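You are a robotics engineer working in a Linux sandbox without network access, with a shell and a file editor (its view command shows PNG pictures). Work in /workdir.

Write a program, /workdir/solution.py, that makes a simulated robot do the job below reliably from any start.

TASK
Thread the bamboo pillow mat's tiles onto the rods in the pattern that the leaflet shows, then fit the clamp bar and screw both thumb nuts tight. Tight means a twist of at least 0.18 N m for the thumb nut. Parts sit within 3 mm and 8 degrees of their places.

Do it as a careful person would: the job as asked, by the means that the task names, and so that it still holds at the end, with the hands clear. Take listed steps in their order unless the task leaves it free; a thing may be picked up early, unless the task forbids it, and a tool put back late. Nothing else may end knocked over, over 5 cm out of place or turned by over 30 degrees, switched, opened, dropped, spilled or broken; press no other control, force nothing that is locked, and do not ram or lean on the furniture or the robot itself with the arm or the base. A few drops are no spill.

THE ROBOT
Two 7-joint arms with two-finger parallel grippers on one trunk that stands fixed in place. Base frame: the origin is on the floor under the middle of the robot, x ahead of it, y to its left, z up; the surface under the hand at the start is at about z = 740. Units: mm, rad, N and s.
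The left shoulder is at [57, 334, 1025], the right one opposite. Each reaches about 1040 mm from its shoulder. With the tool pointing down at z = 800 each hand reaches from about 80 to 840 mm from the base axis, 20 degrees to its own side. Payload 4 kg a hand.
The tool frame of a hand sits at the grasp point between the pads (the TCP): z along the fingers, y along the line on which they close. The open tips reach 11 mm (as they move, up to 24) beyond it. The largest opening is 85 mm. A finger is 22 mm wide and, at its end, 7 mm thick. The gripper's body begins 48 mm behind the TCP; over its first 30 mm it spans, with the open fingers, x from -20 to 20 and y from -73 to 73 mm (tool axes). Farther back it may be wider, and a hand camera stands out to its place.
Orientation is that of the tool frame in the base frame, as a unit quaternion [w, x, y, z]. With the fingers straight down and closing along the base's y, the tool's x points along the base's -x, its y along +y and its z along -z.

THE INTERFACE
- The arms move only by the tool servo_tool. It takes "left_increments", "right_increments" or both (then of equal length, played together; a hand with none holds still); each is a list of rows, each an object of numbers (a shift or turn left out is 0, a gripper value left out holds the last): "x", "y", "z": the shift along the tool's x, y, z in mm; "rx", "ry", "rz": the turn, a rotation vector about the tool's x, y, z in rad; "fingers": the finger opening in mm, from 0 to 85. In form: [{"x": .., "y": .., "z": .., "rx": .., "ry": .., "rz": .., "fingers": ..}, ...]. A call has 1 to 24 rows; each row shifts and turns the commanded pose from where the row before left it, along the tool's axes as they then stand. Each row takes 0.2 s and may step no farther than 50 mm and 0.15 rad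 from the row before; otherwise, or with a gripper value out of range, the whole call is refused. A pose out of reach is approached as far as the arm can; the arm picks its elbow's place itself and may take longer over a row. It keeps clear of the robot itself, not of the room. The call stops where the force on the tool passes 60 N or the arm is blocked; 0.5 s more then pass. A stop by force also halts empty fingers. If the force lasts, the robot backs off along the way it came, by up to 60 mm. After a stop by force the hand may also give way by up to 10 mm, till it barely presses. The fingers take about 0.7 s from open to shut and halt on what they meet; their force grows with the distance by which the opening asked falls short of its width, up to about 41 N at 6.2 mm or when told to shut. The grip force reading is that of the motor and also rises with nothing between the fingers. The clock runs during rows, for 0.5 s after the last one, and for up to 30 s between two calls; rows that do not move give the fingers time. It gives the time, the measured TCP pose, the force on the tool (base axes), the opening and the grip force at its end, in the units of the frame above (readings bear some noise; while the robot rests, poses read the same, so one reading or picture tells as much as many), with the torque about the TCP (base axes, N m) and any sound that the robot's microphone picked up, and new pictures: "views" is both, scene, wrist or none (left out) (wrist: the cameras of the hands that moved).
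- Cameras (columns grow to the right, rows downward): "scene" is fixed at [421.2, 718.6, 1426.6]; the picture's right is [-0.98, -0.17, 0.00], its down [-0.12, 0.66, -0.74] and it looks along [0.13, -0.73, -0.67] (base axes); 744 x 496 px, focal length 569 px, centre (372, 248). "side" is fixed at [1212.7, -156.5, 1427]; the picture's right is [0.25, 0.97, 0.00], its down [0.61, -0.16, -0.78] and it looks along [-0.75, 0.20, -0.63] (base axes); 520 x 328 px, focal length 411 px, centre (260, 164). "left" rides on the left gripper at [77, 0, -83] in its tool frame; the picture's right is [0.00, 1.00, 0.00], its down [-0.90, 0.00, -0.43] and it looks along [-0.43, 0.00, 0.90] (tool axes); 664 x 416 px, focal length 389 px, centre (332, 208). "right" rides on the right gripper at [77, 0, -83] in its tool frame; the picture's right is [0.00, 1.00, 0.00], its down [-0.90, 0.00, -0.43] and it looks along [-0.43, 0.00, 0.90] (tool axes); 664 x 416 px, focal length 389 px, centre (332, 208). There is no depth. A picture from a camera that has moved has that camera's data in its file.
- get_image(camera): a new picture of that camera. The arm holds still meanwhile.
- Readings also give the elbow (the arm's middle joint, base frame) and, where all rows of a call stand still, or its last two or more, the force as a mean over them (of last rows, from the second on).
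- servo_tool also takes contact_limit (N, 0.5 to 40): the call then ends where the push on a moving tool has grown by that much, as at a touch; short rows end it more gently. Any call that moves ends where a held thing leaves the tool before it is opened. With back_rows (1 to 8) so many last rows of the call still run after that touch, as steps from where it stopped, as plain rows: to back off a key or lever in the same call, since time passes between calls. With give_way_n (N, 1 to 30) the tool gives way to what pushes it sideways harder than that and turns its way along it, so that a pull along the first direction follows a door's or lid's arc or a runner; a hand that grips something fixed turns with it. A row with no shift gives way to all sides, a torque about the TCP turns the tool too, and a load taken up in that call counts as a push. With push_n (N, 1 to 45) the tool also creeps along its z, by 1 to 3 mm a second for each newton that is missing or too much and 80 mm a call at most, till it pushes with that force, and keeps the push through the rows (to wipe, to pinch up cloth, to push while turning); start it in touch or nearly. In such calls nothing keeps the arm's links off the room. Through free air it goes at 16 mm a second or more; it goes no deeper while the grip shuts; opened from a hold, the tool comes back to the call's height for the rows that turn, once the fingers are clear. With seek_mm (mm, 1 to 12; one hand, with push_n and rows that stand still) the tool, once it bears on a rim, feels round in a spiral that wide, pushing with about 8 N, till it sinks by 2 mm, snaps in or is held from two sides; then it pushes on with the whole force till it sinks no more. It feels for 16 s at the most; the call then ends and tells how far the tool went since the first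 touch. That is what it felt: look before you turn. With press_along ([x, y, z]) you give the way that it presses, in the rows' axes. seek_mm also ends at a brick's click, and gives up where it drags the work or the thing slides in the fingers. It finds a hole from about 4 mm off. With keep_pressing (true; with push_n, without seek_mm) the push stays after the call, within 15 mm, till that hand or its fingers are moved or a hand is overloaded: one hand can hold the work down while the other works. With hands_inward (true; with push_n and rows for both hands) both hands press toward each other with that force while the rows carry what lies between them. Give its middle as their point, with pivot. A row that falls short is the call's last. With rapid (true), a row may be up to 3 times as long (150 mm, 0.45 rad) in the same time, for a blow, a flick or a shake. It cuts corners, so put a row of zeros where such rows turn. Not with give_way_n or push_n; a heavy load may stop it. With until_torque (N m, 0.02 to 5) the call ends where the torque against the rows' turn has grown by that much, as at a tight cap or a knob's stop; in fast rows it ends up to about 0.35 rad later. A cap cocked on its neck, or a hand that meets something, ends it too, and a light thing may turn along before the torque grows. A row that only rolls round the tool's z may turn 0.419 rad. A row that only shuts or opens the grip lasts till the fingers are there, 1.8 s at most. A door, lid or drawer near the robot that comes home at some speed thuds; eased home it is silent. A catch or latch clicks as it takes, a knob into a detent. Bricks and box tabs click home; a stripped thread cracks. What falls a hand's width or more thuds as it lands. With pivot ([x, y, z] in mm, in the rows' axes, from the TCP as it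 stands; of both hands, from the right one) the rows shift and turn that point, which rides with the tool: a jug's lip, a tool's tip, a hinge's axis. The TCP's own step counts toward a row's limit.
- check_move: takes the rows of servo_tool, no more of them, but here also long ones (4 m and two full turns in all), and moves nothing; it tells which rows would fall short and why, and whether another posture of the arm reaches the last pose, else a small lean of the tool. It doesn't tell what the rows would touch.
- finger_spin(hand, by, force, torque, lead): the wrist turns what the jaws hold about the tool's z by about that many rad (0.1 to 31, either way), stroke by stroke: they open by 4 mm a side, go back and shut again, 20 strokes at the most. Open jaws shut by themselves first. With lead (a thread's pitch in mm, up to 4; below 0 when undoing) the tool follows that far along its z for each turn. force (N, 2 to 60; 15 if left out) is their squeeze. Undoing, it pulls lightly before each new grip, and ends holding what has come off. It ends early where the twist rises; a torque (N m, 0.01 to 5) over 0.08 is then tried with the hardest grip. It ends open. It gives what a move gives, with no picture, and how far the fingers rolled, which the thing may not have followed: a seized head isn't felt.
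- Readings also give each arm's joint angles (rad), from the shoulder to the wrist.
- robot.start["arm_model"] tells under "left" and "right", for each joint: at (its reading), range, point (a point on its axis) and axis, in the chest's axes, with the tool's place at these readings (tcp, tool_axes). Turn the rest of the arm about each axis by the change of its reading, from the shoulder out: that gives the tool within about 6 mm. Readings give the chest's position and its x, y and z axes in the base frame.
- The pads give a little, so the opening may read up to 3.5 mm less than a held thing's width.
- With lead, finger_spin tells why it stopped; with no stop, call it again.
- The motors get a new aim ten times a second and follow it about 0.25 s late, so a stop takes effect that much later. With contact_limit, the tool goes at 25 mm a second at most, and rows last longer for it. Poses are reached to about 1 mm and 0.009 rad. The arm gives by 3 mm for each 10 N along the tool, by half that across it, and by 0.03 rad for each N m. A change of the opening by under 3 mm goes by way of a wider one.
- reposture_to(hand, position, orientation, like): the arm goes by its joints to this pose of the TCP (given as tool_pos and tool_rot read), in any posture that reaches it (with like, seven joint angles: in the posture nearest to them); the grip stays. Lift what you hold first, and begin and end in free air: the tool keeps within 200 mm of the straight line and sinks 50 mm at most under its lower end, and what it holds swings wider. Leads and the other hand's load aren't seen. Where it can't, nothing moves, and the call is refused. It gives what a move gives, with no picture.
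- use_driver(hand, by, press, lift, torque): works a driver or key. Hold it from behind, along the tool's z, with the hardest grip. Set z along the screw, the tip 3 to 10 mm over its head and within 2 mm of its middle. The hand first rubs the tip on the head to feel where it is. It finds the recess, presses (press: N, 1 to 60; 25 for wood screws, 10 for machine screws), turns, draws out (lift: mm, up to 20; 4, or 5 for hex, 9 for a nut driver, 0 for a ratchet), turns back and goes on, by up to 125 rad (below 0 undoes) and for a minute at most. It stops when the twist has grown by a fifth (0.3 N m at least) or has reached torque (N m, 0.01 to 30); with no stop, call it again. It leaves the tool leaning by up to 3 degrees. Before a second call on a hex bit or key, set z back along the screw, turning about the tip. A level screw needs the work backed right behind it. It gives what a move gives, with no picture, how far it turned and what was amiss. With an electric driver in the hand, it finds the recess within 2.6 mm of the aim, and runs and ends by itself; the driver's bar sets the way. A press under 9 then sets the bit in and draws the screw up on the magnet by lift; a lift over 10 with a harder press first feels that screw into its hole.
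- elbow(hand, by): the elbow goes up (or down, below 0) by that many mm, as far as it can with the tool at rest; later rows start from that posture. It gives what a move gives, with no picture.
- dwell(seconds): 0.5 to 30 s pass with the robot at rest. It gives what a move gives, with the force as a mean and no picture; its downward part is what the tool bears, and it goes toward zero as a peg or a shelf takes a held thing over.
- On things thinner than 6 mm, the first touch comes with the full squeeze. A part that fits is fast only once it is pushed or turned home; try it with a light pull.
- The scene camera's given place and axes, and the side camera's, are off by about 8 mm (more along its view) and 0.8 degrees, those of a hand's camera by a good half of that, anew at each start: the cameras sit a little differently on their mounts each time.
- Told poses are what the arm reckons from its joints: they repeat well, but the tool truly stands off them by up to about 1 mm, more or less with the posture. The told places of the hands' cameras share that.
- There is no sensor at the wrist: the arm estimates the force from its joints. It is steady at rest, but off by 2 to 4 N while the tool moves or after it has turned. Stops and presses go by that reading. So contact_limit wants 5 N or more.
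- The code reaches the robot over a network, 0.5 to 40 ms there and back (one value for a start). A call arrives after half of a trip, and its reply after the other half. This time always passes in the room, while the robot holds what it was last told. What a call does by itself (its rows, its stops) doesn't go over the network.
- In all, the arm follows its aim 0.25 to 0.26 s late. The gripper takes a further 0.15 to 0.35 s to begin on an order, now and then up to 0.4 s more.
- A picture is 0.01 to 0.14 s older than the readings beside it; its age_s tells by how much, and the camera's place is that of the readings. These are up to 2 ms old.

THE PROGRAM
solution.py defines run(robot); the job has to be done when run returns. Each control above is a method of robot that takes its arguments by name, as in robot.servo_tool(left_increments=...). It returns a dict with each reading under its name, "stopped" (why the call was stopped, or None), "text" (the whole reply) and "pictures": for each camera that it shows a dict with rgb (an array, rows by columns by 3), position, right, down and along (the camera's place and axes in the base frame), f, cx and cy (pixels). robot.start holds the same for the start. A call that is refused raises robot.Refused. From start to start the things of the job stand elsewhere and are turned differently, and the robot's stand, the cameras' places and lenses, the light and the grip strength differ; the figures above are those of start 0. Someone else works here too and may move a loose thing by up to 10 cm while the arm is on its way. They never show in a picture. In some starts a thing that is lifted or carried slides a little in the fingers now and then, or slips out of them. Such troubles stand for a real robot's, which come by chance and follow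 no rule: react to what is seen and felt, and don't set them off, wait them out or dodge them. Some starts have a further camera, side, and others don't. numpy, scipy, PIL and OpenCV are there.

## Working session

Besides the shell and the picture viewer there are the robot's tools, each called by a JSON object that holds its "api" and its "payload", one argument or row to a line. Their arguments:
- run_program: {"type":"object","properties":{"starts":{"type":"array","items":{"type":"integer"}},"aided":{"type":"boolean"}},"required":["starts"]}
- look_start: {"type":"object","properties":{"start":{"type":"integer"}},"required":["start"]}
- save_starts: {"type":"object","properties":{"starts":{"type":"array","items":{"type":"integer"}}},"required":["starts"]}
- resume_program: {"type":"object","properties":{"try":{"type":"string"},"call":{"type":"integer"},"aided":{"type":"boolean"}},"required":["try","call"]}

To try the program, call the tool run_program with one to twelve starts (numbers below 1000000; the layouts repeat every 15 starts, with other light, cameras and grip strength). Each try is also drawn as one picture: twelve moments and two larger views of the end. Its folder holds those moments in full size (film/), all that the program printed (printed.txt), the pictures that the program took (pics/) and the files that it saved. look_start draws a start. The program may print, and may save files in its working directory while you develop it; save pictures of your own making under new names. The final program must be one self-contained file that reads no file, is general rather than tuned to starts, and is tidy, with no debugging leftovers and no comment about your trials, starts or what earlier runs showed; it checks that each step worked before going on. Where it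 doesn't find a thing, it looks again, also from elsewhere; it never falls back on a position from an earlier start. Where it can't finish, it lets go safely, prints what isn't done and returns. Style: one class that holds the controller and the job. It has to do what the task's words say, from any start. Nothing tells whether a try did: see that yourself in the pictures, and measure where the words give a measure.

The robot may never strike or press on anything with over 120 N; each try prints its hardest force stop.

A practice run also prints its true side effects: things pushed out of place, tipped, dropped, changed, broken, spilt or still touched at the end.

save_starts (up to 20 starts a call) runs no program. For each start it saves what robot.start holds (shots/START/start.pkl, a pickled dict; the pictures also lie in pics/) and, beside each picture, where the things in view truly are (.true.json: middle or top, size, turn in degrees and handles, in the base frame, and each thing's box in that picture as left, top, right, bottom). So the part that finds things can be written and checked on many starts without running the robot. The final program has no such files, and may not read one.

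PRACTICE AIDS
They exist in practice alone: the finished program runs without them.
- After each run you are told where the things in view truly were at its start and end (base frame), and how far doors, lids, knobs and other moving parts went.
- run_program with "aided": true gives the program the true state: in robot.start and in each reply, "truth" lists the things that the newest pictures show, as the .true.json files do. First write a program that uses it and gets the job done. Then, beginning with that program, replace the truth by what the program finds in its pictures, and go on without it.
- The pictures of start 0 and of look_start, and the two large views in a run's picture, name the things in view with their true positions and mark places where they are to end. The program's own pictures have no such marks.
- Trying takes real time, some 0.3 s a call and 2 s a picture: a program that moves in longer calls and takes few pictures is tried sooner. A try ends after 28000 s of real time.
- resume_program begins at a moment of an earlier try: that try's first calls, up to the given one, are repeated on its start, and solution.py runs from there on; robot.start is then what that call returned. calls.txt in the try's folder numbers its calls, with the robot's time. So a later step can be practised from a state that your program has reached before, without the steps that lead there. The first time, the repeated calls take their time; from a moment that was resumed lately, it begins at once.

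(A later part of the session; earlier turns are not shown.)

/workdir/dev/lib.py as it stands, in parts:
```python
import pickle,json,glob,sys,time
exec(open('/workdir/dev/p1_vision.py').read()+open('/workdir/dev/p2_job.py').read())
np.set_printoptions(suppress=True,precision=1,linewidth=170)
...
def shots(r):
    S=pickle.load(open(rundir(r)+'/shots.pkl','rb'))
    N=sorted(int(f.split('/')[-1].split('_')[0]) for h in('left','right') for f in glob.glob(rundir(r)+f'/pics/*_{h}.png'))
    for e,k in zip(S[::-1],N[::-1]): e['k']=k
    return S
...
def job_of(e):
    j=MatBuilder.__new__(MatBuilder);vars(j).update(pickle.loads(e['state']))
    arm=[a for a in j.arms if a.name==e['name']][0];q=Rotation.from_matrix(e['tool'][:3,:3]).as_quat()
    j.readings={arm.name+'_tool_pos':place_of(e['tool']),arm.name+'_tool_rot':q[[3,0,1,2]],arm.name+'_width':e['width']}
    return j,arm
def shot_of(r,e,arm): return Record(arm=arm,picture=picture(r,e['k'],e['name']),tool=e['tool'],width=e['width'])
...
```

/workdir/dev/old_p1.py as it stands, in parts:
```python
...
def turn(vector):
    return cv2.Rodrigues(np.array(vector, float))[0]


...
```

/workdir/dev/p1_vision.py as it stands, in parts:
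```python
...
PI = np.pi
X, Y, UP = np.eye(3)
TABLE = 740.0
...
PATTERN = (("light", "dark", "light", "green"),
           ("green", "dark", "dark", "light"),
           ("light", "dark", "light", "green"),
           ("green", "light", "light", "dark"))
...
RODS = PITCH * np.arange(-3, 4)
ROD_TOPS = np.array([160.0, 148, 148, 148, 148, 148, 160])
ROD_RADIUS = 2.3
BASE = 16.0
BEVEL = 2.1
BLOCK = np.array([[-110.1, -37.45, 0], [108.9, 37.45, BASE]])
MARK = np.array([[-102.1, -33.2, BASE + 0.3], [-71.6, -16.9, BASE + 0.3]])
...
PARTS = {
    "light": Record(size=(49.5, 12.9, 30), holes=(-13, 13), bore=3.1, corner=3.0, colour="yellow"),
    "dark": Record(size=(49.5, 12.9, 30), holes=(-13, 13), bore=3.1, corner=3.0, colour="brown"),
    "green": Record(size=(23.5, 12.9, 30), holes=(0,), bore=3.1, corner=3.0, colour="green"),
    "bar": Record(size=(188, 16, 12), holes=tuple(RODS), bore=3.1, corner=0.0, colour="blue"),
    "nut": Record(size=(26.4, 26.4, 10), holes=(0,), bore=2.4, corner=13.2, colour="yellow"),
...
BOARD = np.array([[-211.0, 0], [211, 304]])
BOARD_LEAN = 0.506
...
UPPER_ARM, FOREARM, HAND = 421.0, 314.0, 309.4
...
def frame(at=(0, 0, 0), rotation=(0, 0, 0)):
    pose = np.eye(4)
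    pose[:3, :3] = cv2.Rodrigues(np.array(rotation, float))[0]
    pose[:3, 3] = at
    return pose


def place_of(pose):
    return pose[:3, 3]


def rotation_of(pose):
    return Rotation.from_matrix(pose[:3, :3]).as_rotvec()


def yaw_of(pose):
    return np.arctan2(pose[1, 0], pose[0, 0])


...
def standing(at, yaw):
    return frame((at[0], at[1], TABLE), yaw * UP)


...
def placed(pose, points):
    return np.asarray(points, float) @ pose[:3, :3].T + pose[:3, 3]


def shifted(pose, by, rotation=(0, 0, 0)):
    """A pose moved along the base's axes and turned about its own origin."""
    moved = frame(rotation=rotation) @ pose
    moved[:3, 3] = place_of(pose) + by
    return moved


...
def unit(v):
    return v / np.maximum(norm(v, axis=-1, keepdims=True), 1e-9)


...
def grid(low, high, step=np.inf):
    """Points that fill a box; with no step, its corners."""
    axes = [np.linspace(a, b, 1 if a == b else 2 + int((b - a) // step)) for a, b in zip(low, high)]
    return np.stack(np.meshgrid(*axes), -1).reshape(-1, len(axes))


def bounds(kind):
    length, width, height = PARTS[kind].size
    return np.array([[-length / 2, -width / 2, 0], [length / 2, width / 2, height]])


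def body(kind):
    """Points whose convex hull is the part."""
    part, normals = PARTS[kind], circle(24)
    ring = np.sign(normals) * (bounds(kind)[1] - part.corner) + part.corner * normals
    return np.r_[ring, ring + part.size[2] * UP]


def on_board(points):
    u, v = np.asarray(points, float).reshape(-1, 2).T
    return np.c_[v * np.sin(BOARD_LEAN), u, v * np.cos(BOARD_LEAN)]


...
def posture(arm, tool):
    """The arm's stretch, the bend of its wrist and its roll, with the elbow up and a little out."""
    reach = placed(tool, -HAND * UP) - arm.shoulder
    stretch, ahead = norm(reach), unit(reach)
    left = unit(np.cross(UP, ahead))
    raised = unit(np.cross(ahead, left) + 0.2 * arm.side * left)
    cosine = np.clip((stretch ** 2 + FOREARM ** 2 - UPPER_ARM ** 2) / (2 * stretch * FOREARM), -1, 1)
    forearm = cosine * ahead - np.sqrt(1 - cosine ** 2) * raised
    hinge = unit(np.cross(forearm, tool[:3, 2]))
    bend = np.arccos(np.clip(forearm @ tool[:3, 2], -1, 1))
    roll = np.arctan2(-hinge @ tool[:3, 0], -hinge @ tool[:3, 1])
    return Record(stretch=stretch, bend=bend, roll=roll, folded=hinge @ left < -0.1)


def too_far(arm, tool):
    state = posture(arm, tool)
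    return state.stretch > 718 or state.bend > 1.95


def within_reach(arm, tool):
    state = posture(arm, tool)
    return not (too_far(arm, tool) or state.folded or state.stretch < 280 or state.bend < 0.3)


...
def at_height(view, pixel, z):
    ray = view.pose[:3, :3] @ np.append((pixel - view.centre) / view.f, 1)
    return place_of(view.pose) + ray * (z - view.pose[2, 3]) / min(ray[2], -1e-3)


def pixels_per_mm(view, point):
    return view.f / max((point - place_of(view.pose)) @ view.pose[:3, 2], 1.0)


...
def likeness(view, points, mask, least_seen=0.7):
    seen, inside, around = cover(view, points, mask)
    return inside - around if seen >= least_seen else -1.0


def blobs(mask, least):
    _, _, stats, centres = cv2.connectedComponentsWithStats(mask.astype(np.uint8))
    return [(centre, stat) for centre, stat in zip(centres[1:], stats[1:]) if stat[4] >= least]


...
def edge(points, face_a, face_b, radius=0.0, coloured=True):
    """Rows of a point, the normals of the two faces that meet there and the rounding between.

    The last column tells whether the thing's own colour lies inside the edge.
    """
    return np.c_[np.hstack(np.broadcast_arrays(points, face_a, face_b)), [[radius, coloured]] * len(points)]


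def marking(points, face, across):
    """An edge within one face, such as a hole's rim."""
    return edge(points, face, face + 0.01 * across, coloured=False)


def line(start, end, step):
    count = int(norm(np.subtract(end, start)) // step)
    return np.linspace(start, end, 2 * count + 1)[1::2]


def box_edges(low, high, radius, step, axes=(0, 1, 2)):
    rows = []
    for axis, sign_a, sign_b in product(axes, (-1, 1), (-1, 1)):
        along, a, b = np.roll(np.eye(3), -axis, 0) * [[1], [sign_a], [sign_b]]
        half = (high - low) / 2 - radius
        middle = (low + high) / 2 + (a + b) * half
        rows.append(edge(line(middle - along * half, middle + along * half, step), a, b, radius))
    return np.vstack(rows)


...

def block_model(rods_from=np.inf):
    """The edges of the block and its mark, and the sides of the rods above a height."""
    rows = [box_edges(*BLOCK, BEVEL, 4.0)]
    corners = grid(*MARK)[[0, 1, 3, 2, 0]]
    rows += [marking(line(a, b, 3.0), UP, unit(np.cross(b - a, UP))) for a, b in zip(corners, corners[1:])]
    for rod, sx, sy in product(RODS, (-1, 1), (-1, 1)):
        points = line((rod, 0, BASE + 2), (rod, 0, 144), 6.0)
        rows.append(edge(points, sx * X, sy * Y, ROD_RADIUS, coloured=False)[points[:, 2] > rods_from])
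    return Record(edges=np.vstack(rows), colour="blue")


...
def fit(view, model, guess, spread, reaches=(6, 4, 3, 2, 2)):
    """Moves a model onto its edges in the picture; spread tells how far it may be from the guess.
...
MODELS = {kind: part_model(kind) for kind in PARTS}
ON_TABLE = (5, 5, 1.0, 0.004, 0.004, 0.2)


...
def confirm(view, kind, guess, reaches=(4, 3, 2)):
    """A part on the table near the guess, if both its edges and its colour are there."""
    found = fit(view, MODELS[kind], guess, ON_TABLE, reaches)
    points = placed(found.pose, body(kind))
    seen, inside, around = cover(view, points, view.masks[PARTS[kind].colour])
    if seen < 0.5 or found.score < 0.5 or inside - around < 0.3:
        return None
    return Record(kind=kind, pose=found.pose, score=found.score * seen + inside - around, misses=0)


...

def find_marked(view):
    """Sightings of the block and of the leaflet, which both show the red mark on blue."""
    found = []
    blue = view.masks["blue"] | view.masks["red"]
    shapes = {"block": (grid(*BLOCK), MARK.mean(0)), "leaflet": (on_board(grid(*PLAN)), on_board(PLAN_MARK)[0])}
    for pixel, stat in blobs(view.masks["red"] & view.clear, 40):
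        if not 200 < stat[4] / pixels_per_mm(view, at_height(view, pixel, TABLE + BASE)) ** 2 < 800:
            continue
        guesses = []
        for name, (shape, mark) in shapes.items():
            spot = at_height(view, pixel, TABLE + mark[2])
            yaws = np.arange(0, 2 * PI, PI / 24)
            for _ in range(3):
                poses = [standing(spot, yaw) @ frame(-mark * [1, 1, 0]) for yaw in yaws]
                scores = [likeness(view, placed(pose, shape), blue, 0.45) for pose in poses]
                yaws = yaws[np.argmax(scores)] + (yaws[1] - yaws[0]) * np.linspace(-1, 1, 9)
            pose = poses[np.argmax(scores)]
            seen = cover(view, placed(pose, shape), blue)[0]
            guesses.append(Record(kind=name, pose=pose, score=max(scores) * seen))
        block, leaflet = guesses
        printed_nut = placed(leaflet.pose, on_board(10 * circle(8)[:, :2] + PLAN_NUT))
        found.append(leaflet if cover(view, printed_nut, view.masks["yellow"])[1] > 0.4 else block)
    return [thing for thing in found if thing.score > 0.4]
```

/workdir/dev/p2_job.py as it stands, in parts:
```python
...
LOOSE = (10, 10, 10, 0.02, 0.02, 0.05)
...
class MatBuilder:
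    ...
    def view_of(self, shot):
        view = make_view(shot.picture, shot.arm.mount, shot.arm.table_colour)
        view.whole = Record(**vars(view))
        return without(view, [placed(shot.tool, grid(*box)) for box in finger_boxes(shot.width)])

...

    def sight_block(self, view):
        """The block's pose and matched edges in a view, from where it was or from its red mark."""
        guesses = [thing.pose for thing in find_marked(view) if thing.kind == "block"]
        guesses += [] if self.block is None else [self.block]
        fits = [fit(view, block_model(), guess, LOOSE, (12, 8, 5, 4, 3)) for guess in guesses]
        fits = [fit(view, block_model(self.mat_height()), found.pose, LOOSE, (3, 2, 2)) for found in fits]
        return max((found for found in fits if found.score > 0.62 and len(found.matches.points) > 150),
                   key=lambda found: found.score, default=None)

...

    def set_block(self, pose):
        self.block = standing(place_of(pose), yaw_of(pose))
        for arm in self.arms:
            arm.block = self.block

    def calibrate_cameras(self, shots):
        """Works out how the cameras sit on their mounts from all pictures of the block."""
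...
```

```bash
cd /workdir; cat runs/010_start4/log.txt | cut -c1-250 | sed 's/stopped in row/row/; s/the commanded pose now.*//' 
```

```text
[289] == install bar:the clamp bar t 580.0 real 0
[289]   plan -> {part={kind=bar pose=<637.9 69.0 740.3 y-84.0> score=1.77 misses=0} tool=<637.9 69.0 766.7 y-84.0> tilt=0 width=16 arm=L spot=None cost=0.09} 
[296]   load True score [np.float64(0.86)] 0.86 moved [ 0.4 -0.6 -1.7] [0. 1. 1.] y 0.6 w 16.0
[296]   block True 1.0 97 moved [0.9 0.  0.3] <549.1 46.1 740.2 y-90.1>
[299]    off left <429.9 47.9 944.9 y-90.3> [0.2 1.2 1.5] [-1.8  0.  -3.2] [-0.01, 0.77, -1.194, 1.571, 0.731, 1.311, 0.293]
[300]   plan -> {part={kind=nut pose=<285.4 -23.4 740.1 y0.8> score=1.90 misses=0} tool=<285.4 -23.4 766.0 y-90.0> tilt=0 width=26.40 arm=L spot=None cost=0.07} 
[301]    off left <285.3 -22.5 944.3 y-90.2> [-0.1  0.9  1.9] [ 1.4 -1.4 -2.8] [0.267, 0.665, -1.19, 1.728, 0.658, 1.216, -0.058]
[305] picked <287.6 -21.3 769.3 y-90.2> err [-0.1  1.4  1.1] [-0. -0. -3.] F [0.4, 0.4, -0.7] T [-0.07, -0.02, 0.1] w 24.7 g 32.3 q7 -0.305 t 614.9 real 48
[306]    off left <549.9 125.1 948.5 y-33.4> [0.7 1.  1.4] [ 5.   0.2 -2.5] [-0.061, 0.773, -0.904, 1.316, 0.604, 1.333, -0.26]
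[307]   load True score [np.float64(0.67)] 0.67 moved [-0.1 -0.7 -0.6] [22. -2.  0.] y 0.1 w 24.7
[307]   block False 0.41 139 moved [0. 0. 0.] <549.1 46.1 740.2 y-90.1>
[309]   find_block L -> None 
[311]   load True score [np.float64(0.68)] 0.68 moved [-0.2 -0.  -0.2] [-2. -2.  0.] y 0.2 w 24.7
[311]   block True 0.62 143 moved [-2.3 -0.2  3.2] <547.6 45.6 743.2 y-90.5>
[313]   load True score [np.float64(0.72)] 0.72 moved [0.1 0.1 0. ] [ 1. -1.  0.] y 0.1 w 24.7
[313]   block True 0.71 141 moved [0.  0.4 0.3] <548.1 45.6 743.5 y-90.2>
[315]    STOPPED servo_tool row 6 (left hand): the force on the tool changed by as much as was asked; 
[315]    touch <547.4 124.5 929.6 y-33.3> goal <547.4 124.5 920.6 y-33.3> F [-1.1, 0.7, 0.6] w 24.7
[315] touch <547.8 125.1 929.6 y-33.4> err [ 0.4  0.6 -0. ] [ 0. -2. -0.] F [-1.1, 0.7, 0.6] T [-0.03, -0.14, 0.03] w 24.7 g 33.0 q7 -0.278 t 633.1 real 88
[316]    nut 0.17 [-76.58, -0.85, 156.39] []
[317] first <547.7 125.2 929.7 y161.7> err [0.3 0.7 0.1] [ 4.  3. -1.] F [-5.0, 1.6, 0.8] T [-0.18, -1.25, -0.1] w 24.7 g 33.7 q7 2.318 t 636.9 real 105
[318]    extra servo_tool {'heard': 'thud'}
[319]    nut 0.08 [-77.83, 0.52, 155.49] []
[322] gripped <548.8 123.6 919.9 y83.5> err [ 0.5  0.  -0.6] [ 0. -0.  1.] F [0.1, 0.7, -0.1] T [-0.04, -0.26, -0.12] w 4.6 g 31.0 q7 -1.243 t 645.0 real 134
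[323] rolled <548.8 124.7 921.6 y143.3> err [0.5 1.1 1.1] [ 3. -3. -3.] F [-4.0, 0.7, 5.0] T [0.0, -1.11, -0.13] w 4.6 g 30.8 q7 2.628 t 651.8 real 317
[325]    nut 0.18 [-76.75, -1.43, 154.7] []
[328] gripped <548.6 124.4 919.3 y82.9> err [ 0.2  0.8 -0.4] [-0. -5. -2.] F [-0.2, 0.8, -0.1] T [-0.15, -0.15, -0.06] w 4.6 g 30.8 q7 -1.246 t 660.5 real 342
[329] rolled <548.4 124.8 920.8 y142.9> err [0.  1.2 1.1] [ 3. -3. -1.] F [-4.7, -1.0, 3.2] T [0.21, -1.07, -0.2] w 4.6 g 31.0 q7 2.601 t 667.4 real 479
[331]    nut 0.18 [-77.3, -1.36, 154.74] []
[334] gripped <548.8 124.2 919.8 y81.1> err [0.4 0.6 0.1] [-4. -1.  2.] F [-0.1, -1.7, 0.3] T [0.26, 0.11, 0.1] w 4.6 g 30.5 q7 -1.168 t 675.9 real 498
[335] rolled <548.6 124.9 920.8 y140.7> err [0.2 1.3 1.1] [ 4. -1. -4.] F [-6.6, 3.3, 4.0] T [-0.02, -1.05, -0.11] w 4.6 g 30.1 q7 2.669 t 681.5 real 633
[337]    nut 0.15 [-76.85, -1.25, 154.45] []
[340] gripped <548.6 123.6 918.8 y82.6> err [ 0.3 -0.  -0.7] [-3.  0. -0.] F [2.0, -0.1, -0.3] T [0.02, 0.16, -0.01] w 4.6 g 30.5 q7 -1.164 t 690.1 real 656
[341] rolled <548.6 124.9 920.2 y142.5> err [0.3 1.3 0.7] [ 2. -5. -2.] F [-5.7, 2.9, 4.1] T [0.01, -1.26, -0.22] w 4.6 g 30.1 q7 2.635 t 696.9 real 785
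[343]    nut 0.19 [-76.6, -1.03, 153.41] []
[346] gripped <548.6 123.6 917.7 y82.8> err [ 0.2  0.  -0.7] [-1. -1.  3.] F [-0.9, 1.1, 0.9] T [-0.15, -0.08, -0.01] w 4.6 g 30.4 q7 -1.157 t 705.2 real 805
[347] rolled <549.0 124.8 919.3 y142.6> err [0.6 1.2 0.9] [ 1. -2. -1.] F [-3.1, 1.3, 4.0] T [0.11, -1.23, -0.21] w 4.6 g 30.7 q7 2.606 t 711.5 real 949
[349]    nut 0.18 [-76.36, -0.8, 152.22] []
[352] gripped <548.6 123.9 916.6 y80.8> err [ 0.3  0.3 -0.6] [4. 1. 0.] F [-0.7, -0.5, 0.4] T [0.11, -0.12, -0.03] w 4.6 g 30.5 q7 -1.171 t 720.0 real 968
[353] rolled <548.8 124.9 918.0 y140.7> err [0.5 1.3 0.8] [ 6. -2. -0.] F [-6.4, 2.4, 1.9] T [0.05, -1.06, -0.27] w 4.6 g 30.3 q7 2.655 t 726.8 real 1093
[355]    nut 0.15 [-78.45, -0.5, 152.14] []
[358] gripped <548.5 123.6 917.2 y81.8> err [ 0.1 -0.   0.1] [-1. -5.  1.] F [-0.8, -0.5, -0.9] T [0.14, -0.15, -0.05] w 4.6 g 30.3 q7 -1.197 t 735.5 real 1114
[359] rolled <548.6 125.1 918.2 y141.6> err [0.2 1.5 1.1] [ 3. -3. -3.] F [-3.7, 3.8, 4.0] T [-0.21, -0.83, -0.15] w 4.6 g 30.4 q7 2.67 t 743.1 real 1287
[361]    nut 0.18 [-76.71, -0.9, 151.54] []
[364] gripped <548.4 123.7 916.1 y83.6> err [ 0.1  0.1 -0.4] [-3.  0. -0.] F [-0.3, 0.6, 1.2] T [-0.08, 0.0, 0.07] w 4.6 g 29.9 q7 -1.168 t 751.7 real 1311
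[365] rolled <548.9 124.8 917.7 y143.5> err [0.6 1.2 1.2] [ 2. -1. -2.] F [-3.6, 2.7, 1.8] T [0.16, -0.87, -0.12] w 4.6 g 30.6 q7 2.594 t 756.6 real 1441
[367]    nut 0.1 [-77.45, -0.64, 151.36] []
[370] gripped <548.3 123.4 916.6 y80.8> err [-0.  -0.2  0.2] [ 4.  1. -4.] F [-0.3, 0.1, -1.7] T [-0.13, 0.03, -0.03] w 4.6 g 30.0 q7 -1.159 t 765.1 real 1468
[371] rolled <548.5 125.4 917.4 y140.5> err [0.2 1.8 1. ] [ 4. -1. -9.] F [-5.4, 2.1, 3.5] T [0.2, -0.99, -0.22] w 4.6 g 31.3 q7 2.69 t 770.6 real 1603
[373]    nut 0.15 [-78.91, -0.66, 152.81] []
[376] gripped <548.4 123.8 917.4 y83.4> err [ 0.   0.2 -0.4] [ 0.  0. -3.] F [-0.5, 0.7, -0.3] T [0.03, 0.19, -0.12] w 4.6 g 30.9 q7 -1.168 t 779.2 real 1626
[377]    STOPPED servo_tool row 5 (left hand): the torque grew by the amount asked; the commanded pose is now the measured one
[377] rolled <548.4 124.2 917.7 y11.1> err [ 0.   0.6 -0.1] [ 6.  5. -0.] F [1.3, -1.6, -0.6] T [0.15, 0.14, 0.19] w 4.6 g 30.3 q7 -0.41 t 781.4 real 1669
[379]    nut 0.08 [-77.55, -0.07, 154.7] []
[382] gripped <548.4 124.3 919.7 y136.5> err [ 0.1  0.6 -0. ] [ 4.  0. -3.] F [-1.9, -0.5, 1.4] T [0.07, -0.36, -0.02] w 4.6 g 30.7 q7 -2.094 t 787.6 real 1688
[383] rolled <548.9 124.6 920.7 y-163.3> err [0.6 0.9 1. ] [5. 3. 1.] F [-0.7, 1.6, 2.0] T [-0.05, -0.43, 0.0] w 4.6 g 30.6 q7 1.785 t 795.8 real 1839
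[385]    nut 0.14 [-78.26, 0.19, 152.31] []
[388] gripped <548.6 124.2 917.5 y87.7> err [0.3 0.6 0.2] [ 4.  1. -1.] F [2.7, -0.9, 0.8] T [0.03, 0.46, 0.17] w 4.6 g 30.8 q7 -1.257 t 803.5 real 1857
[389] rolled <548.4 125.4 918.6 y148.0> err [0.1 1.8 1.3] [6. 0. 3.] F [-5.1, 1.7, 1.9] T [-0.01, -1.05, -0.33] w 4.6 g 30.5 q7 2.532 t 808.4 real 1951
[391]    nut 0.08 [-77.97, -1.48, 152.67] []
[394] gripped <548.6 124.2 917.5 y82.1> err [ 0.3  0.6 -0.1] [4. 4. 5.] F [-0.5, 0.1, -1.4] T [-0.06, -0.05, 0.05] w 4.6 g 30.6 q7 -1.171 t 816.8 real 1975
[395] rolled <548.5 125.2 918.8 y141.7> err [0.2 1.6 1.2] [10.  5. -2.] F [-5.5, 2.6, 3.8] T [0.1, -1.11, -0.35] w 4.6 g 30.7 q7 2.628 t 821.8 real 2089
[397]    nut 0.15 [-76.84, -0.66, 152.62] []
[400] gripped <548.5 124.7 917.8 y81.5> err [0.2 1.  0.2] [4. 1. 3.] F [0.0, 0.2, 0.0] T [0.04, -0.04, -0.15] w 4.6 g 30.6 q7 -1.171 t 830.5 real 2112
[401] rolled <547.9 125.7 918.9 y141.1> err [-0.4  2.   1.3] [ 6.  6. -4.] F [-6.6, 4.2, 4.5] T [0.2, -0.98, -0.14] w 4.6 g 30.5 q7 2.669 t 836.6 real 2249
[403]    nut 0.2 [-76.56, -0.36, 151.73] []
[406] gripped <548.5 124.4 916.6 y83.4> err [ 0.2  0.8 -0.1] [7. 6. 1.] F [-1.2, 0.9, 0.3] T [-0.04, -0.13, 0.12] w 4.6 g 30.7 q7 -1.253 t 845.6 real 2279
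[407] rolled <548.5 125.6 917.9 y143.2> err [0.2 2.  1.2] [ 5. -2. -4.] F [-4.9, 2.4, 2.2] T [0.13, -1.13, -0.32] w 4.6 g 30.3 q7 2.599 t 850.6 real 2382
[409]    nut 0.11 [-76.67, -0.65, 151.6] []
[412] gripped <548.4 123.7 916.9 y81.6> err [0.1 0.1 0.3] [3. 3. 2.] F [1.2, -0.6, -0.4] T [0.05, 0.16, -0.1] w 4.6 g 30.5 q7 -1.159 t 859.2 real 2402
[413] rolled <548.2 126.0 917.7 y141.5> err [-0.1  2.4  1.1] [10.  5.  1.] F [-7.5, 3.7, 4.4] T [0.06, -1.29, -0.15] w 4.6 g 30.3 q7 2.63 t 864.7 real 2525
[414] opened <548.2 126.0 917.7 y141.4> err [-0.1  2.4  1.1] [10.  5. -1.] F [-5.4, -0.6, 1.7] T [0.05, -1.25, -0.19] w 36.1 g 0.1 q7 2.634 t 866.5 real 2539
[422]    torques [-0.2, -0.19, -0.22, -0.23, -0.23, -0.23, -0.21, -0.22] -0.216
[423]    nut 0.14 [-77.06, -0.49, 151.67] []
[425] gripped <548.2 124.3 916.8 y-10.3> err [-0.1  0.7  0.2] [8. 3. 1.] F [2.2, 2.3, 0.2] T [0.03, 0.38, 0.0] w 4.6 g 31.0 q7 0.435 t 877.0 real 2556
[429]    torques [0.01, -0.02, -0.03, -0.03] -0.018
[430] step <548.1 124.3 916.8 y-11.4> err [-0.2  0.7  0.2] [10.  3.  2.] F [1.6, 0.4, 0.6] T [0.06, 0.22, 0.02] w 4.6 g 30.0 q7 0.45 t 880.8 real 2612
[431] step <548.1 124.3 916.8 y-12.3> err [-0.2  0.7  0.2] [10.  3.  6.] F [0.7, -0.2, -0.1] T [0.07, 0.17, 0.07] w 4.6 g 30.8 q7 0.464 t 881.7 real 2625
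[432] step <548.1 124.3 916.8 y-13.6> err [-0.2  0.7  0.2] [10.  5.  4.] F [-1.1, 1.3, -0.4] T [0.13, 0.14, 0.09] w 4.6 g 30.3 q7 0.48 t 882.6 real 2637
[433] step <548.2 124.3 916.8 y-15.1> err [-0.1  0.7  0.2] [10.  5. -2.] F [-0.3, -0.1, -0.4] T [0.11, 0.07, 0.11] w 4.6 g 30.6 q7 0.506 t 883.6 real 2649
[434] step <548.2 124.3 916.8 y-16.0> err [-0.1  0.7  0.2] [10.  3.  2.] F [0.3, 0.4, -1.2] T [0.05, 0.06, 0.13] w 4.6 g 30.3 q7 0.52 t 884.5 real 2664
[435] step <548.2 124.3 916.8 y-17.1> err [-0.1  0.7  0.2] [8. 3. 2.] F [0.8, 0.3, -0.1] T [-0.01, 0.17, 0.18] w 4.6 g 30.5 q7 0.538 t 885.4 real 2677
[436] step <548.2 124.4 916.8 y-22.7> err [-0.1  0.8  0.2] [8. 2. 4.] F [0.6, -0.7, -0.5] T [0.07, 0.12, -0.06] w 4.6 g 31.0 q7 0.623 t 886.3 real 2693
[437] step <548.4 124.3 916.8 y-28.6> err [0.1 0.7 0.2] [9. 2. 2.] F [-0.1, 0.2, -0.5] T [0.05, 0.02, 0.01] w 4.6 g 30.9 q7 0.717 t 887.2 real 2708
[438] step <548.5 124.2 916.8 y-34.5> err [0.2 0.6 0.2] [ 9.  1. -2.] F [0.9, 0.2, -0.8] T [0.07, 0.16, 0.0] w 4.6 g 31.0 q7 0.806 t 888.2 real 2722
[439] step <548.6 124.3 916.8 y-40.0> err [0.3 0.7 0.2] [6. 6. 3.] F [0.6, 0.8, -0.1] T [-0.17, 0.09, -0.05] w 4.6 g 30.4 q7 0.901 t 889.1 real 2735
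[440] step <548.5 124.4 916.8 y-45.8> err [0.2 0.8 0.2] [7. 6. 1.] F [-0.5, -0.5, -0.1] T [0.02, -0.11, 0.0] w 4.6 g 30.8 q7 0.988 t 890.0 real 2744
[441] step <548.6 124.3 916.8 y-51.3> err [0.3 0.7 0.2] [10.  2.  5.] F [0.4, 0.0, -0.9] T [-0.12, 0.03, 0.06] w 4.6 g 30.4 q7 1.07 t 890.9 real 2762
[442] step <548.5 124.4 916.8 y-57.1> err [0.2 0.8 0.2] [8. 2. 4.] F [0.0, -1.0, -0.5] T [0.13, 0.01, 0.04] w 4.6 g 30.5 q7 1.157 t 891.9 real 2776
[443] step <548.6 124.3 916.8 y-62.9> err [0.3 0.7 0.2] [7. 5. 2.] F [0.5, 0.4, -0.3] T [0.0, 0.03, 0.04] w 4.6 g 30.4 q7 1.255 t 892.8 real 2790
[444] opened <548.6 124.3 916.8 y-62.9> err [0.3 0.7 0.2] [7. 5. 2.] F [0.3, 0.3, -0.6] T [-0.02, 0.0, 0.0] w 36.1 g 0.0 q7 1.255 t 894.1 real 2798
[445]    nut 0.22 [-78.14, -0.04, 151.02] []
[447]    nut 0.12 [-78.4, -0.06, 148.5] []
[447] END ['the thumb nut by the red mark', 'the other thumb nut'] t 895.1 real 2801
```

```bash
cd /workdir
python3 - <<'EOF'
import cv2,numpy as np,glob
ims=[cv2.imread(glob.glob(f'shots/{s}/pics/*scene.png')[0]) for s in (4,6,13,11)]
ims=[cv2.resize(i,(744,496)) for i in ims]
cv2.imwrite('v/a.png',np.vstack([np.hstack(ims[:2]),np.hstack(ims[2:])]))
EOF
grep -m1 "leaflet" runs/007_start4/log.txt; grep -m1 "leaflet" runs/007_start6/log.txt
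```

```text
[31] block <548.8 45.8 740.0 y-90.1> leaflet <768.7 19.8 740.0 y-1.9>
[29] block <726.0 103.6 740.0 y162.8> leaflet <878.4 64.6 740.0 y1.9>
```

View /workdir/v/a.png

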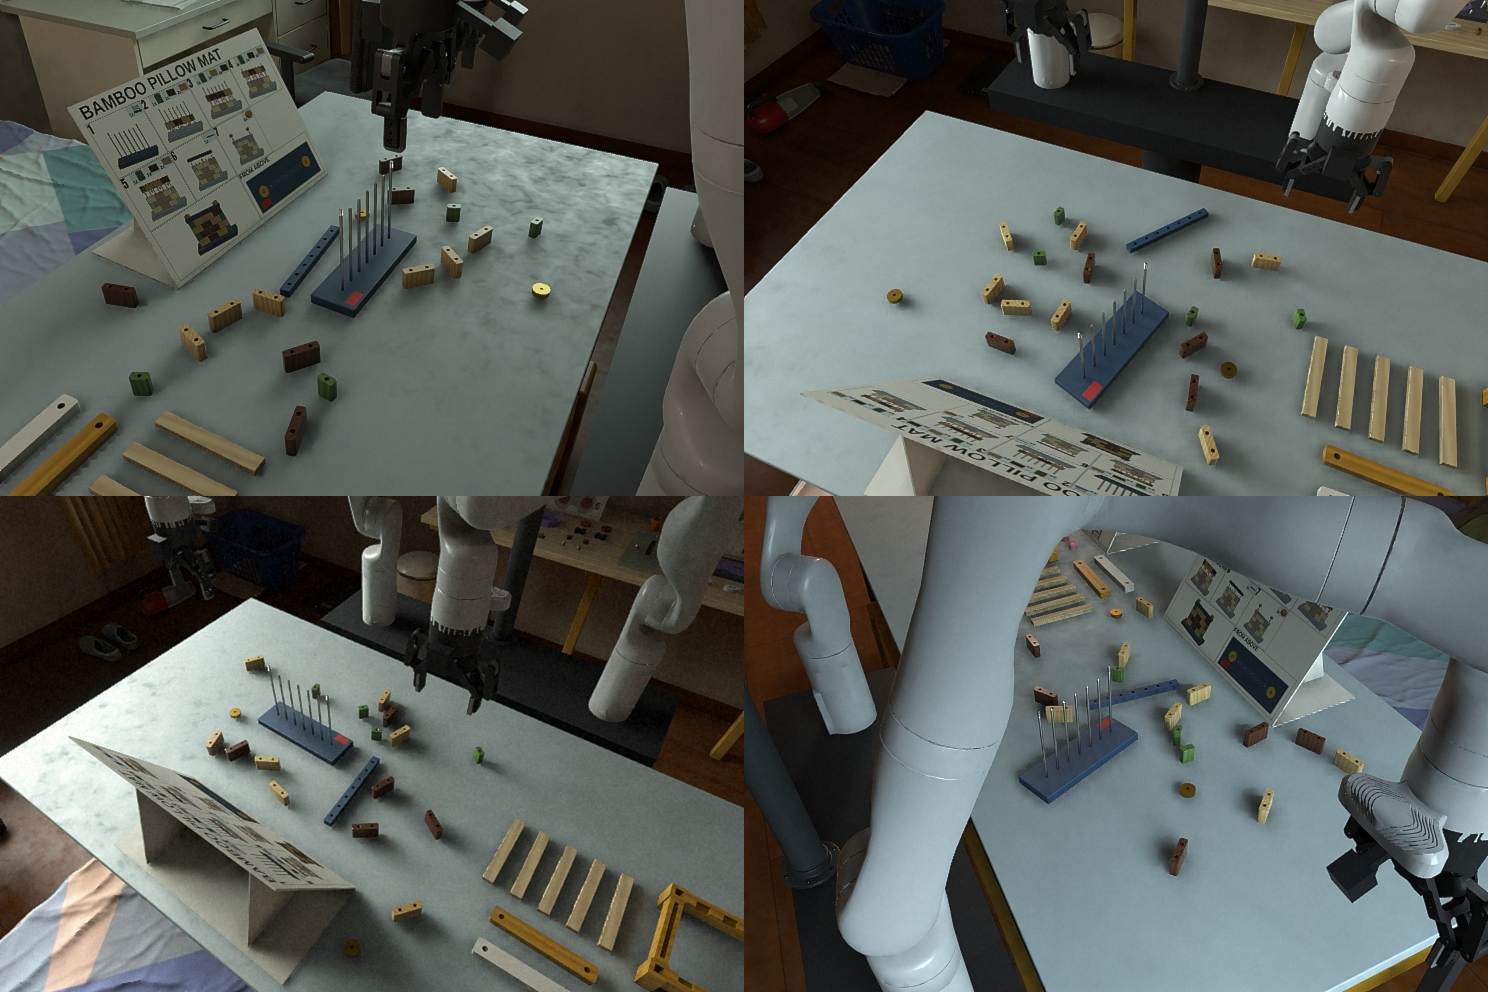

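```bash
cd /workdir && cp dev/p1_vision.py dev/old_p1.py && cp dev/p2_job.py dev/old_p2.py && python3 - <<'EOF'
s=open('dev/p1_vision.py').read()
def rep(a,b):
    global s
    assert s.count(a)==1,(s.count(a),a)
    s=s.replace(a,b)
rep('''def on_board(points):
    u, v = np.asarray(points, float).reshape(-1, 2).T
    return np.c_[v * np.sin(BOARD_LEAN), u, v * np.cos(BOARD_LEAN)]
''','''def rests(kind):
    """The poses of a part that has fallen onto its side or its end, about its middle on the table."""
    length, width, height = PARTS[kind].size
    poses = [frame((0, height / 2, width / 2), PI / 2 * X), frame((-height / 2, 0, length / 2), PI / 2 * Y)]
    return poses if kind in PATTERN[0] else poses[:1]


def on_board(points):
    u, v = np.asarray(points, float).reshape(-1, 2).T
    return np.c_[v * np.sin(BOARD_LEAN), u, v * np.cos(BOARD_LEAN)]


def leaflet_shape():
    """Points on the leaflet's board, on the props behind it and on its foot."""
    board = on_board(grid(*BOARD, 16))
    props = [board[abs(board[:, 1]) < 140] * [1, 1, share] for share in (0.25, 0.5, 0.75)]
    return np.vstack([board, *props, grid((0, BOARD[0, 0], 2), (190, BOARD[1, 0], 2), 16)])


def hidden(eye, points, boxes):
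    """Which of the points lie behind one of the boxes."""
    reached = (boxes - eye) / (points - eye + 1e-9)[:, None, None]
    enter, leave = reached.min(2).max(2), reached.max(2).min(2)
    return (enter < np.minimum(leave, 1)).any(1)
''')
rep('''    """The arm's stretch, the bend of its wrist and its roll, with the elbow up and a little out."""''',
'''    """The arm's stretch, the lean of its upper arm and its wrist's bend and roll, with the elbow up."""''')
rep('''    return Record(stretch=stretch, bend=bend, roll=roll, folded=hinge @ left < -0.1)
''','''    lean = (reach - FOREARM * forearm) @ np.cross(left, UP) / UPPER_ARM
    return Record(stretch=stretch, lean=lean, bend=bend, roll=roll, folded=hinge @ left < -0.1)
''')
rep('''def within_reach(arm, tool):
    state = posture(arm, tool)
    return not (too_far(arm, tool) or state.folded or state.stretch < 280 or state.bend < 0.3)
''','''def too_near(arm, tool):
    state = posture(arm, tool)
    return state.stretch < 280 or state.lean < 0.2


def within_reach(arm, tool):
    state = posture(arm, tool)
    return not (too_far(arm, tool) or too_near(arm, tool) or state.folded or state.bend < 0.3)
''')
rep('''def block_model(rods_from=np.inf):
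    """The edges of the block and its mark, and the sides of the rods above a height."""
    rows = [box_edges(*BLOCK, BEVEL, 4.0)]
    corners = grid(*MARK)[[0, 1, 3, 2, 0]]
    rows += [marking(line(a, b, 3.0), UP, unit(np.cross(b - a, UP))) for a, b in zip(corners, corners[1:])]
    for rod, sx, sy in product(RODS, (-1, 1), (-1, 1)):
        points = line((rod, 0, BASE + 2), (rod, 0, 144), 6.0)
        rows.append(edge(points, sx * X, sy * Y, ROD_RADIUS, coloured=False)[points[:, 2] > rods_from])
    return Record(edges=np.vstack(rows), colour="blue")
''','''def block_model(eye, boxes, rods=True):
    """The edges of the block, its mark and its rods that the boxes on it do not hide from the eye."""
    rows = [box_edges(*BLOCK, BEVEL, 4.0)]
    corners = grid(*MARK)[[0, 1, 3, 2, 0]]
    rows += [marking(line(a, b, 3.0), UP, unit(np.cross(b - a, UP))) for a, b in zip(corners, corners[1:])]
    for (rod, top), sx, sy in product(zip(RODS, ROD_TOPS) if rods else (), (-1, 1), (-1, 1)):
        points = line((rod, 0, BASE + 2), (rod, 0, top - 4), 6.0)
        rows.append(edge(points, sx * X, sy * Y, ROD_RADIUS, coloured=False))
    edges = np.vstack(rows)
    grown = np.reshape(boxes, (-1, 2, 3)) + [[-2.5], [2.5]]
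    return Record(edges=edges[~hidden(eye, edges[:, :3], grown)], colour="blue")
''')
rep('''ON_TABLE = (5, 5, 1.0, 0.004, 0.004, 0.2)
''','''LEAFLET = leaflet_shape()
ON_TABLE = np.array([[5, 5, 1.0], [0.004, 0.004, 0.2]])
''')
rep('''    found = fit(view, MODELS[kind], guess, ON_TABLE, reaches)
''','''    found = fit(view, MODELS[kind], guess, (ON_TABLE @ abs(guess[:3, :3])).ravel(), reaches)
''')
rep('''def find_marked(view):''','''def find_fallen(view, kind):
    """Parts of a kind that lie on the table on their side or their end."""
    mask, shape = view.masks[PARTS[kind].colour] & view.clear, body(kind)
    found = []
    for pixel, stat in blobs(cv2.morphologyEx(mask.astype(np.uint8), cv2.MORPH_OPEN, np.ones((3, 3))), 60):
        area = stat[4] / pixels_per_mm(view, at_height(view, pixel, TABLE)) ** 2
        if not 0.2 < area / np.prod(sorted(PARTS[kind].size)[1:]) < 2:
            continue
        guesses = []
        for rest in rests(kind):
            spot = at_height(view, pixel, TABLE + rest[2, 3])
            guesses += [standing(spot, yaw) @ rest for yaw in np.arange(0, PI, PI / 30)]
        guesses.sort(key=lambda pose: -likeness(view, placed(pose, shape), mask))
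        parts = filter(None, [confirm(view, kind, guess, (6, 4, 3, 2)) for guess in guesses[:3]])
        found += sorted((part for part in parts if part.score > 1.3), key=lambda part: -part.score)[:1]
    return found


def find_marked(view):''')
rep('''def body(kind):''','''def middle(part):
    return placed(part.pose, bounds(part.kind).mean(0))


def body(kind):''')
rep('''        middle = (low + high) / 2 + (a + b) * half
        rows.append(edge(line(middle - along * half, middle + along * half, step), a, b, radius))''','''        centre = (low + high) / 2 + (a + b) * half
        rows.append(edge(line(centre - along * half, centre + along * half, step), a, b, radius))''')
open('dev/p1_vision.py','w').write(s)

s=open('dev/p2_job.py').read()
a=s.index('    def sight_block(');b=s.index('    def set_block(')
s=s[:a]+'''    def block_edges(self, view, pose, rods=True):
        boxes = [bounds(slot.kind) + (slot.x, 0, slot.z) for slot in self.slots if slot.done]
        return block_model(placed(inv(pose), place_of(view.pose)), boxes, rods)

    def sight_block(self, view):
        """The block's pose and matched edges in a view, from where it was or from its red mark."""
        guesses = [thing.pose for thing in find_marked(view) if thing.kind == "block"]
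        guesses += [] if self.block is None else [self.block]
        fits = []
        for guess, deeper in product(guesses, (0, -12, 12, -24, 24)):
            guess = shifted(guess, deeper * unit(placed(guess, MARK.mean(0)) - place_of(view.pose)))
            rough = fit(view, self.block_edges(view, guess, rods=False), guess, LOOSE, (12, 8, 5, 4, 3)).pose
            found = fit(view, self.block_edges(view, rough), rough, LOOSE, (3, 2, 2))
            if found.score > 0.72 and len(found.matches.points) > 80:
                fits.append(found)
                if found.score > 0.85:
                    break
        return max(fits, key=lambda found: found.score, default=None)

'''+s[b:]
open('dev/p2_job.py','w').write(s)
EOF
cat > /tmp/t.py <<'EOF'
exec(open('/workdir/dev/lib.py').read())
for R,last in (('007_start6',29),('007_start4',31)):
    S=[e for e in shots(R) if e['n']<=last]
    j,_=job_of(S[-1]);A={a.name:a for a in j.arms}
    for a in j.arms:a.mount=np.eye(4)
    j.block=None
    sh=[shot_of(R,e,A[e['name']]) for e in S]
    for rnd,group in enumerate((sh[:6],sh,sh)):
        t=time.time();out=[]
        for s in group:
            f=j.sight_block(j.view_of(s));out.append(f'{s.arm.name[0]}'+(f'{f.score:.2f}/{len(f.matches.points)}' if f else '-'))
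        print(' '.join(out),round(time.time()-t))
        j.calibrate_cameras(group)
        print('   ',place_of(j.block),np.degrees(yaw_of(j.block)).round(1),*[(place_of(a.mount),1000*rotation_of(a.mount)) for a in j.arms])
EOF
python3 /tmp/t.py
```

```text
l- l- l- r0.79/249 r- r- 1
    [717.3 103.3 740. ] 162.7 (array([0., 0., 0.]), array([0., 0., 0.])) (array([ 0. , -0.6,  3.2]), array([ 4.2, -1.4, -0.6]))
l- l- l0.85/266 r0.78/248 r1.00/91 r- r0.87/421 r0.74/433 l0.83/372 3
    [726.2 103.8 740. ] 162.7 (array([  0.5,   9.4, -10.6]), array([ 13.4, -16.8,  11.1])) (array([-3.3,  5.9,  7.6]), array([5.7, 7. , 4. ]))
l- l- l0.87/264 r0.82/232 r1.00/91 r- r0.90/392 r0.72/433 l0.78/306 3
    [726.3 103.8 740. ] 162.7 (array([  2.9,   7.6, -12.3]), array([  4.1, -23.5,  10.2])) (array([-3.3,  5.3,  7.6]), array([4.5, 7.1, 4.8]))
l0.96/453 l0.94/252 l- r- r- r- 0
    [548.4  44.8 740. ] -90.2 (array([-0.3,  0. , -1.7]), array([ 0. ,  3.6, -1. ])) (array([0., 0., 0.]), array([0., 0., 0.]))
l0.96/451 l0.94/252 l- r0.93/298 r- r- r0.85/476 r0.83/429 r0.90/469 r0.89/470 l0.92/476 l0.90/423 l0.89/476 l0.87/468 4
    [548.8  45.6 740. ] -90.1 (array([ 1. ,  0.3, -1.1]), array([ 1. ,  2.9, -2.1])) (array([-1.6,  0.1, 13.6]), array([ 3.1,  7.2, -4.7]))
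l0.96/451 l0.94/252 l- r0.92/298 r- r- r0.84/476 r0.83/440 r0.90/471 r0.88/472 l0.92/476 l0.89/426 l0.89/476 l0.87/468 4
    [548.8  45.6 740. ] -90.1 (array([ 1. ,  0.3, -1.1]), array([ 1. ,  2.9, -2. ])) (array([-1.6,  0.1, 13.6]), array([ 3. ,  7.2, -4.6]))
```

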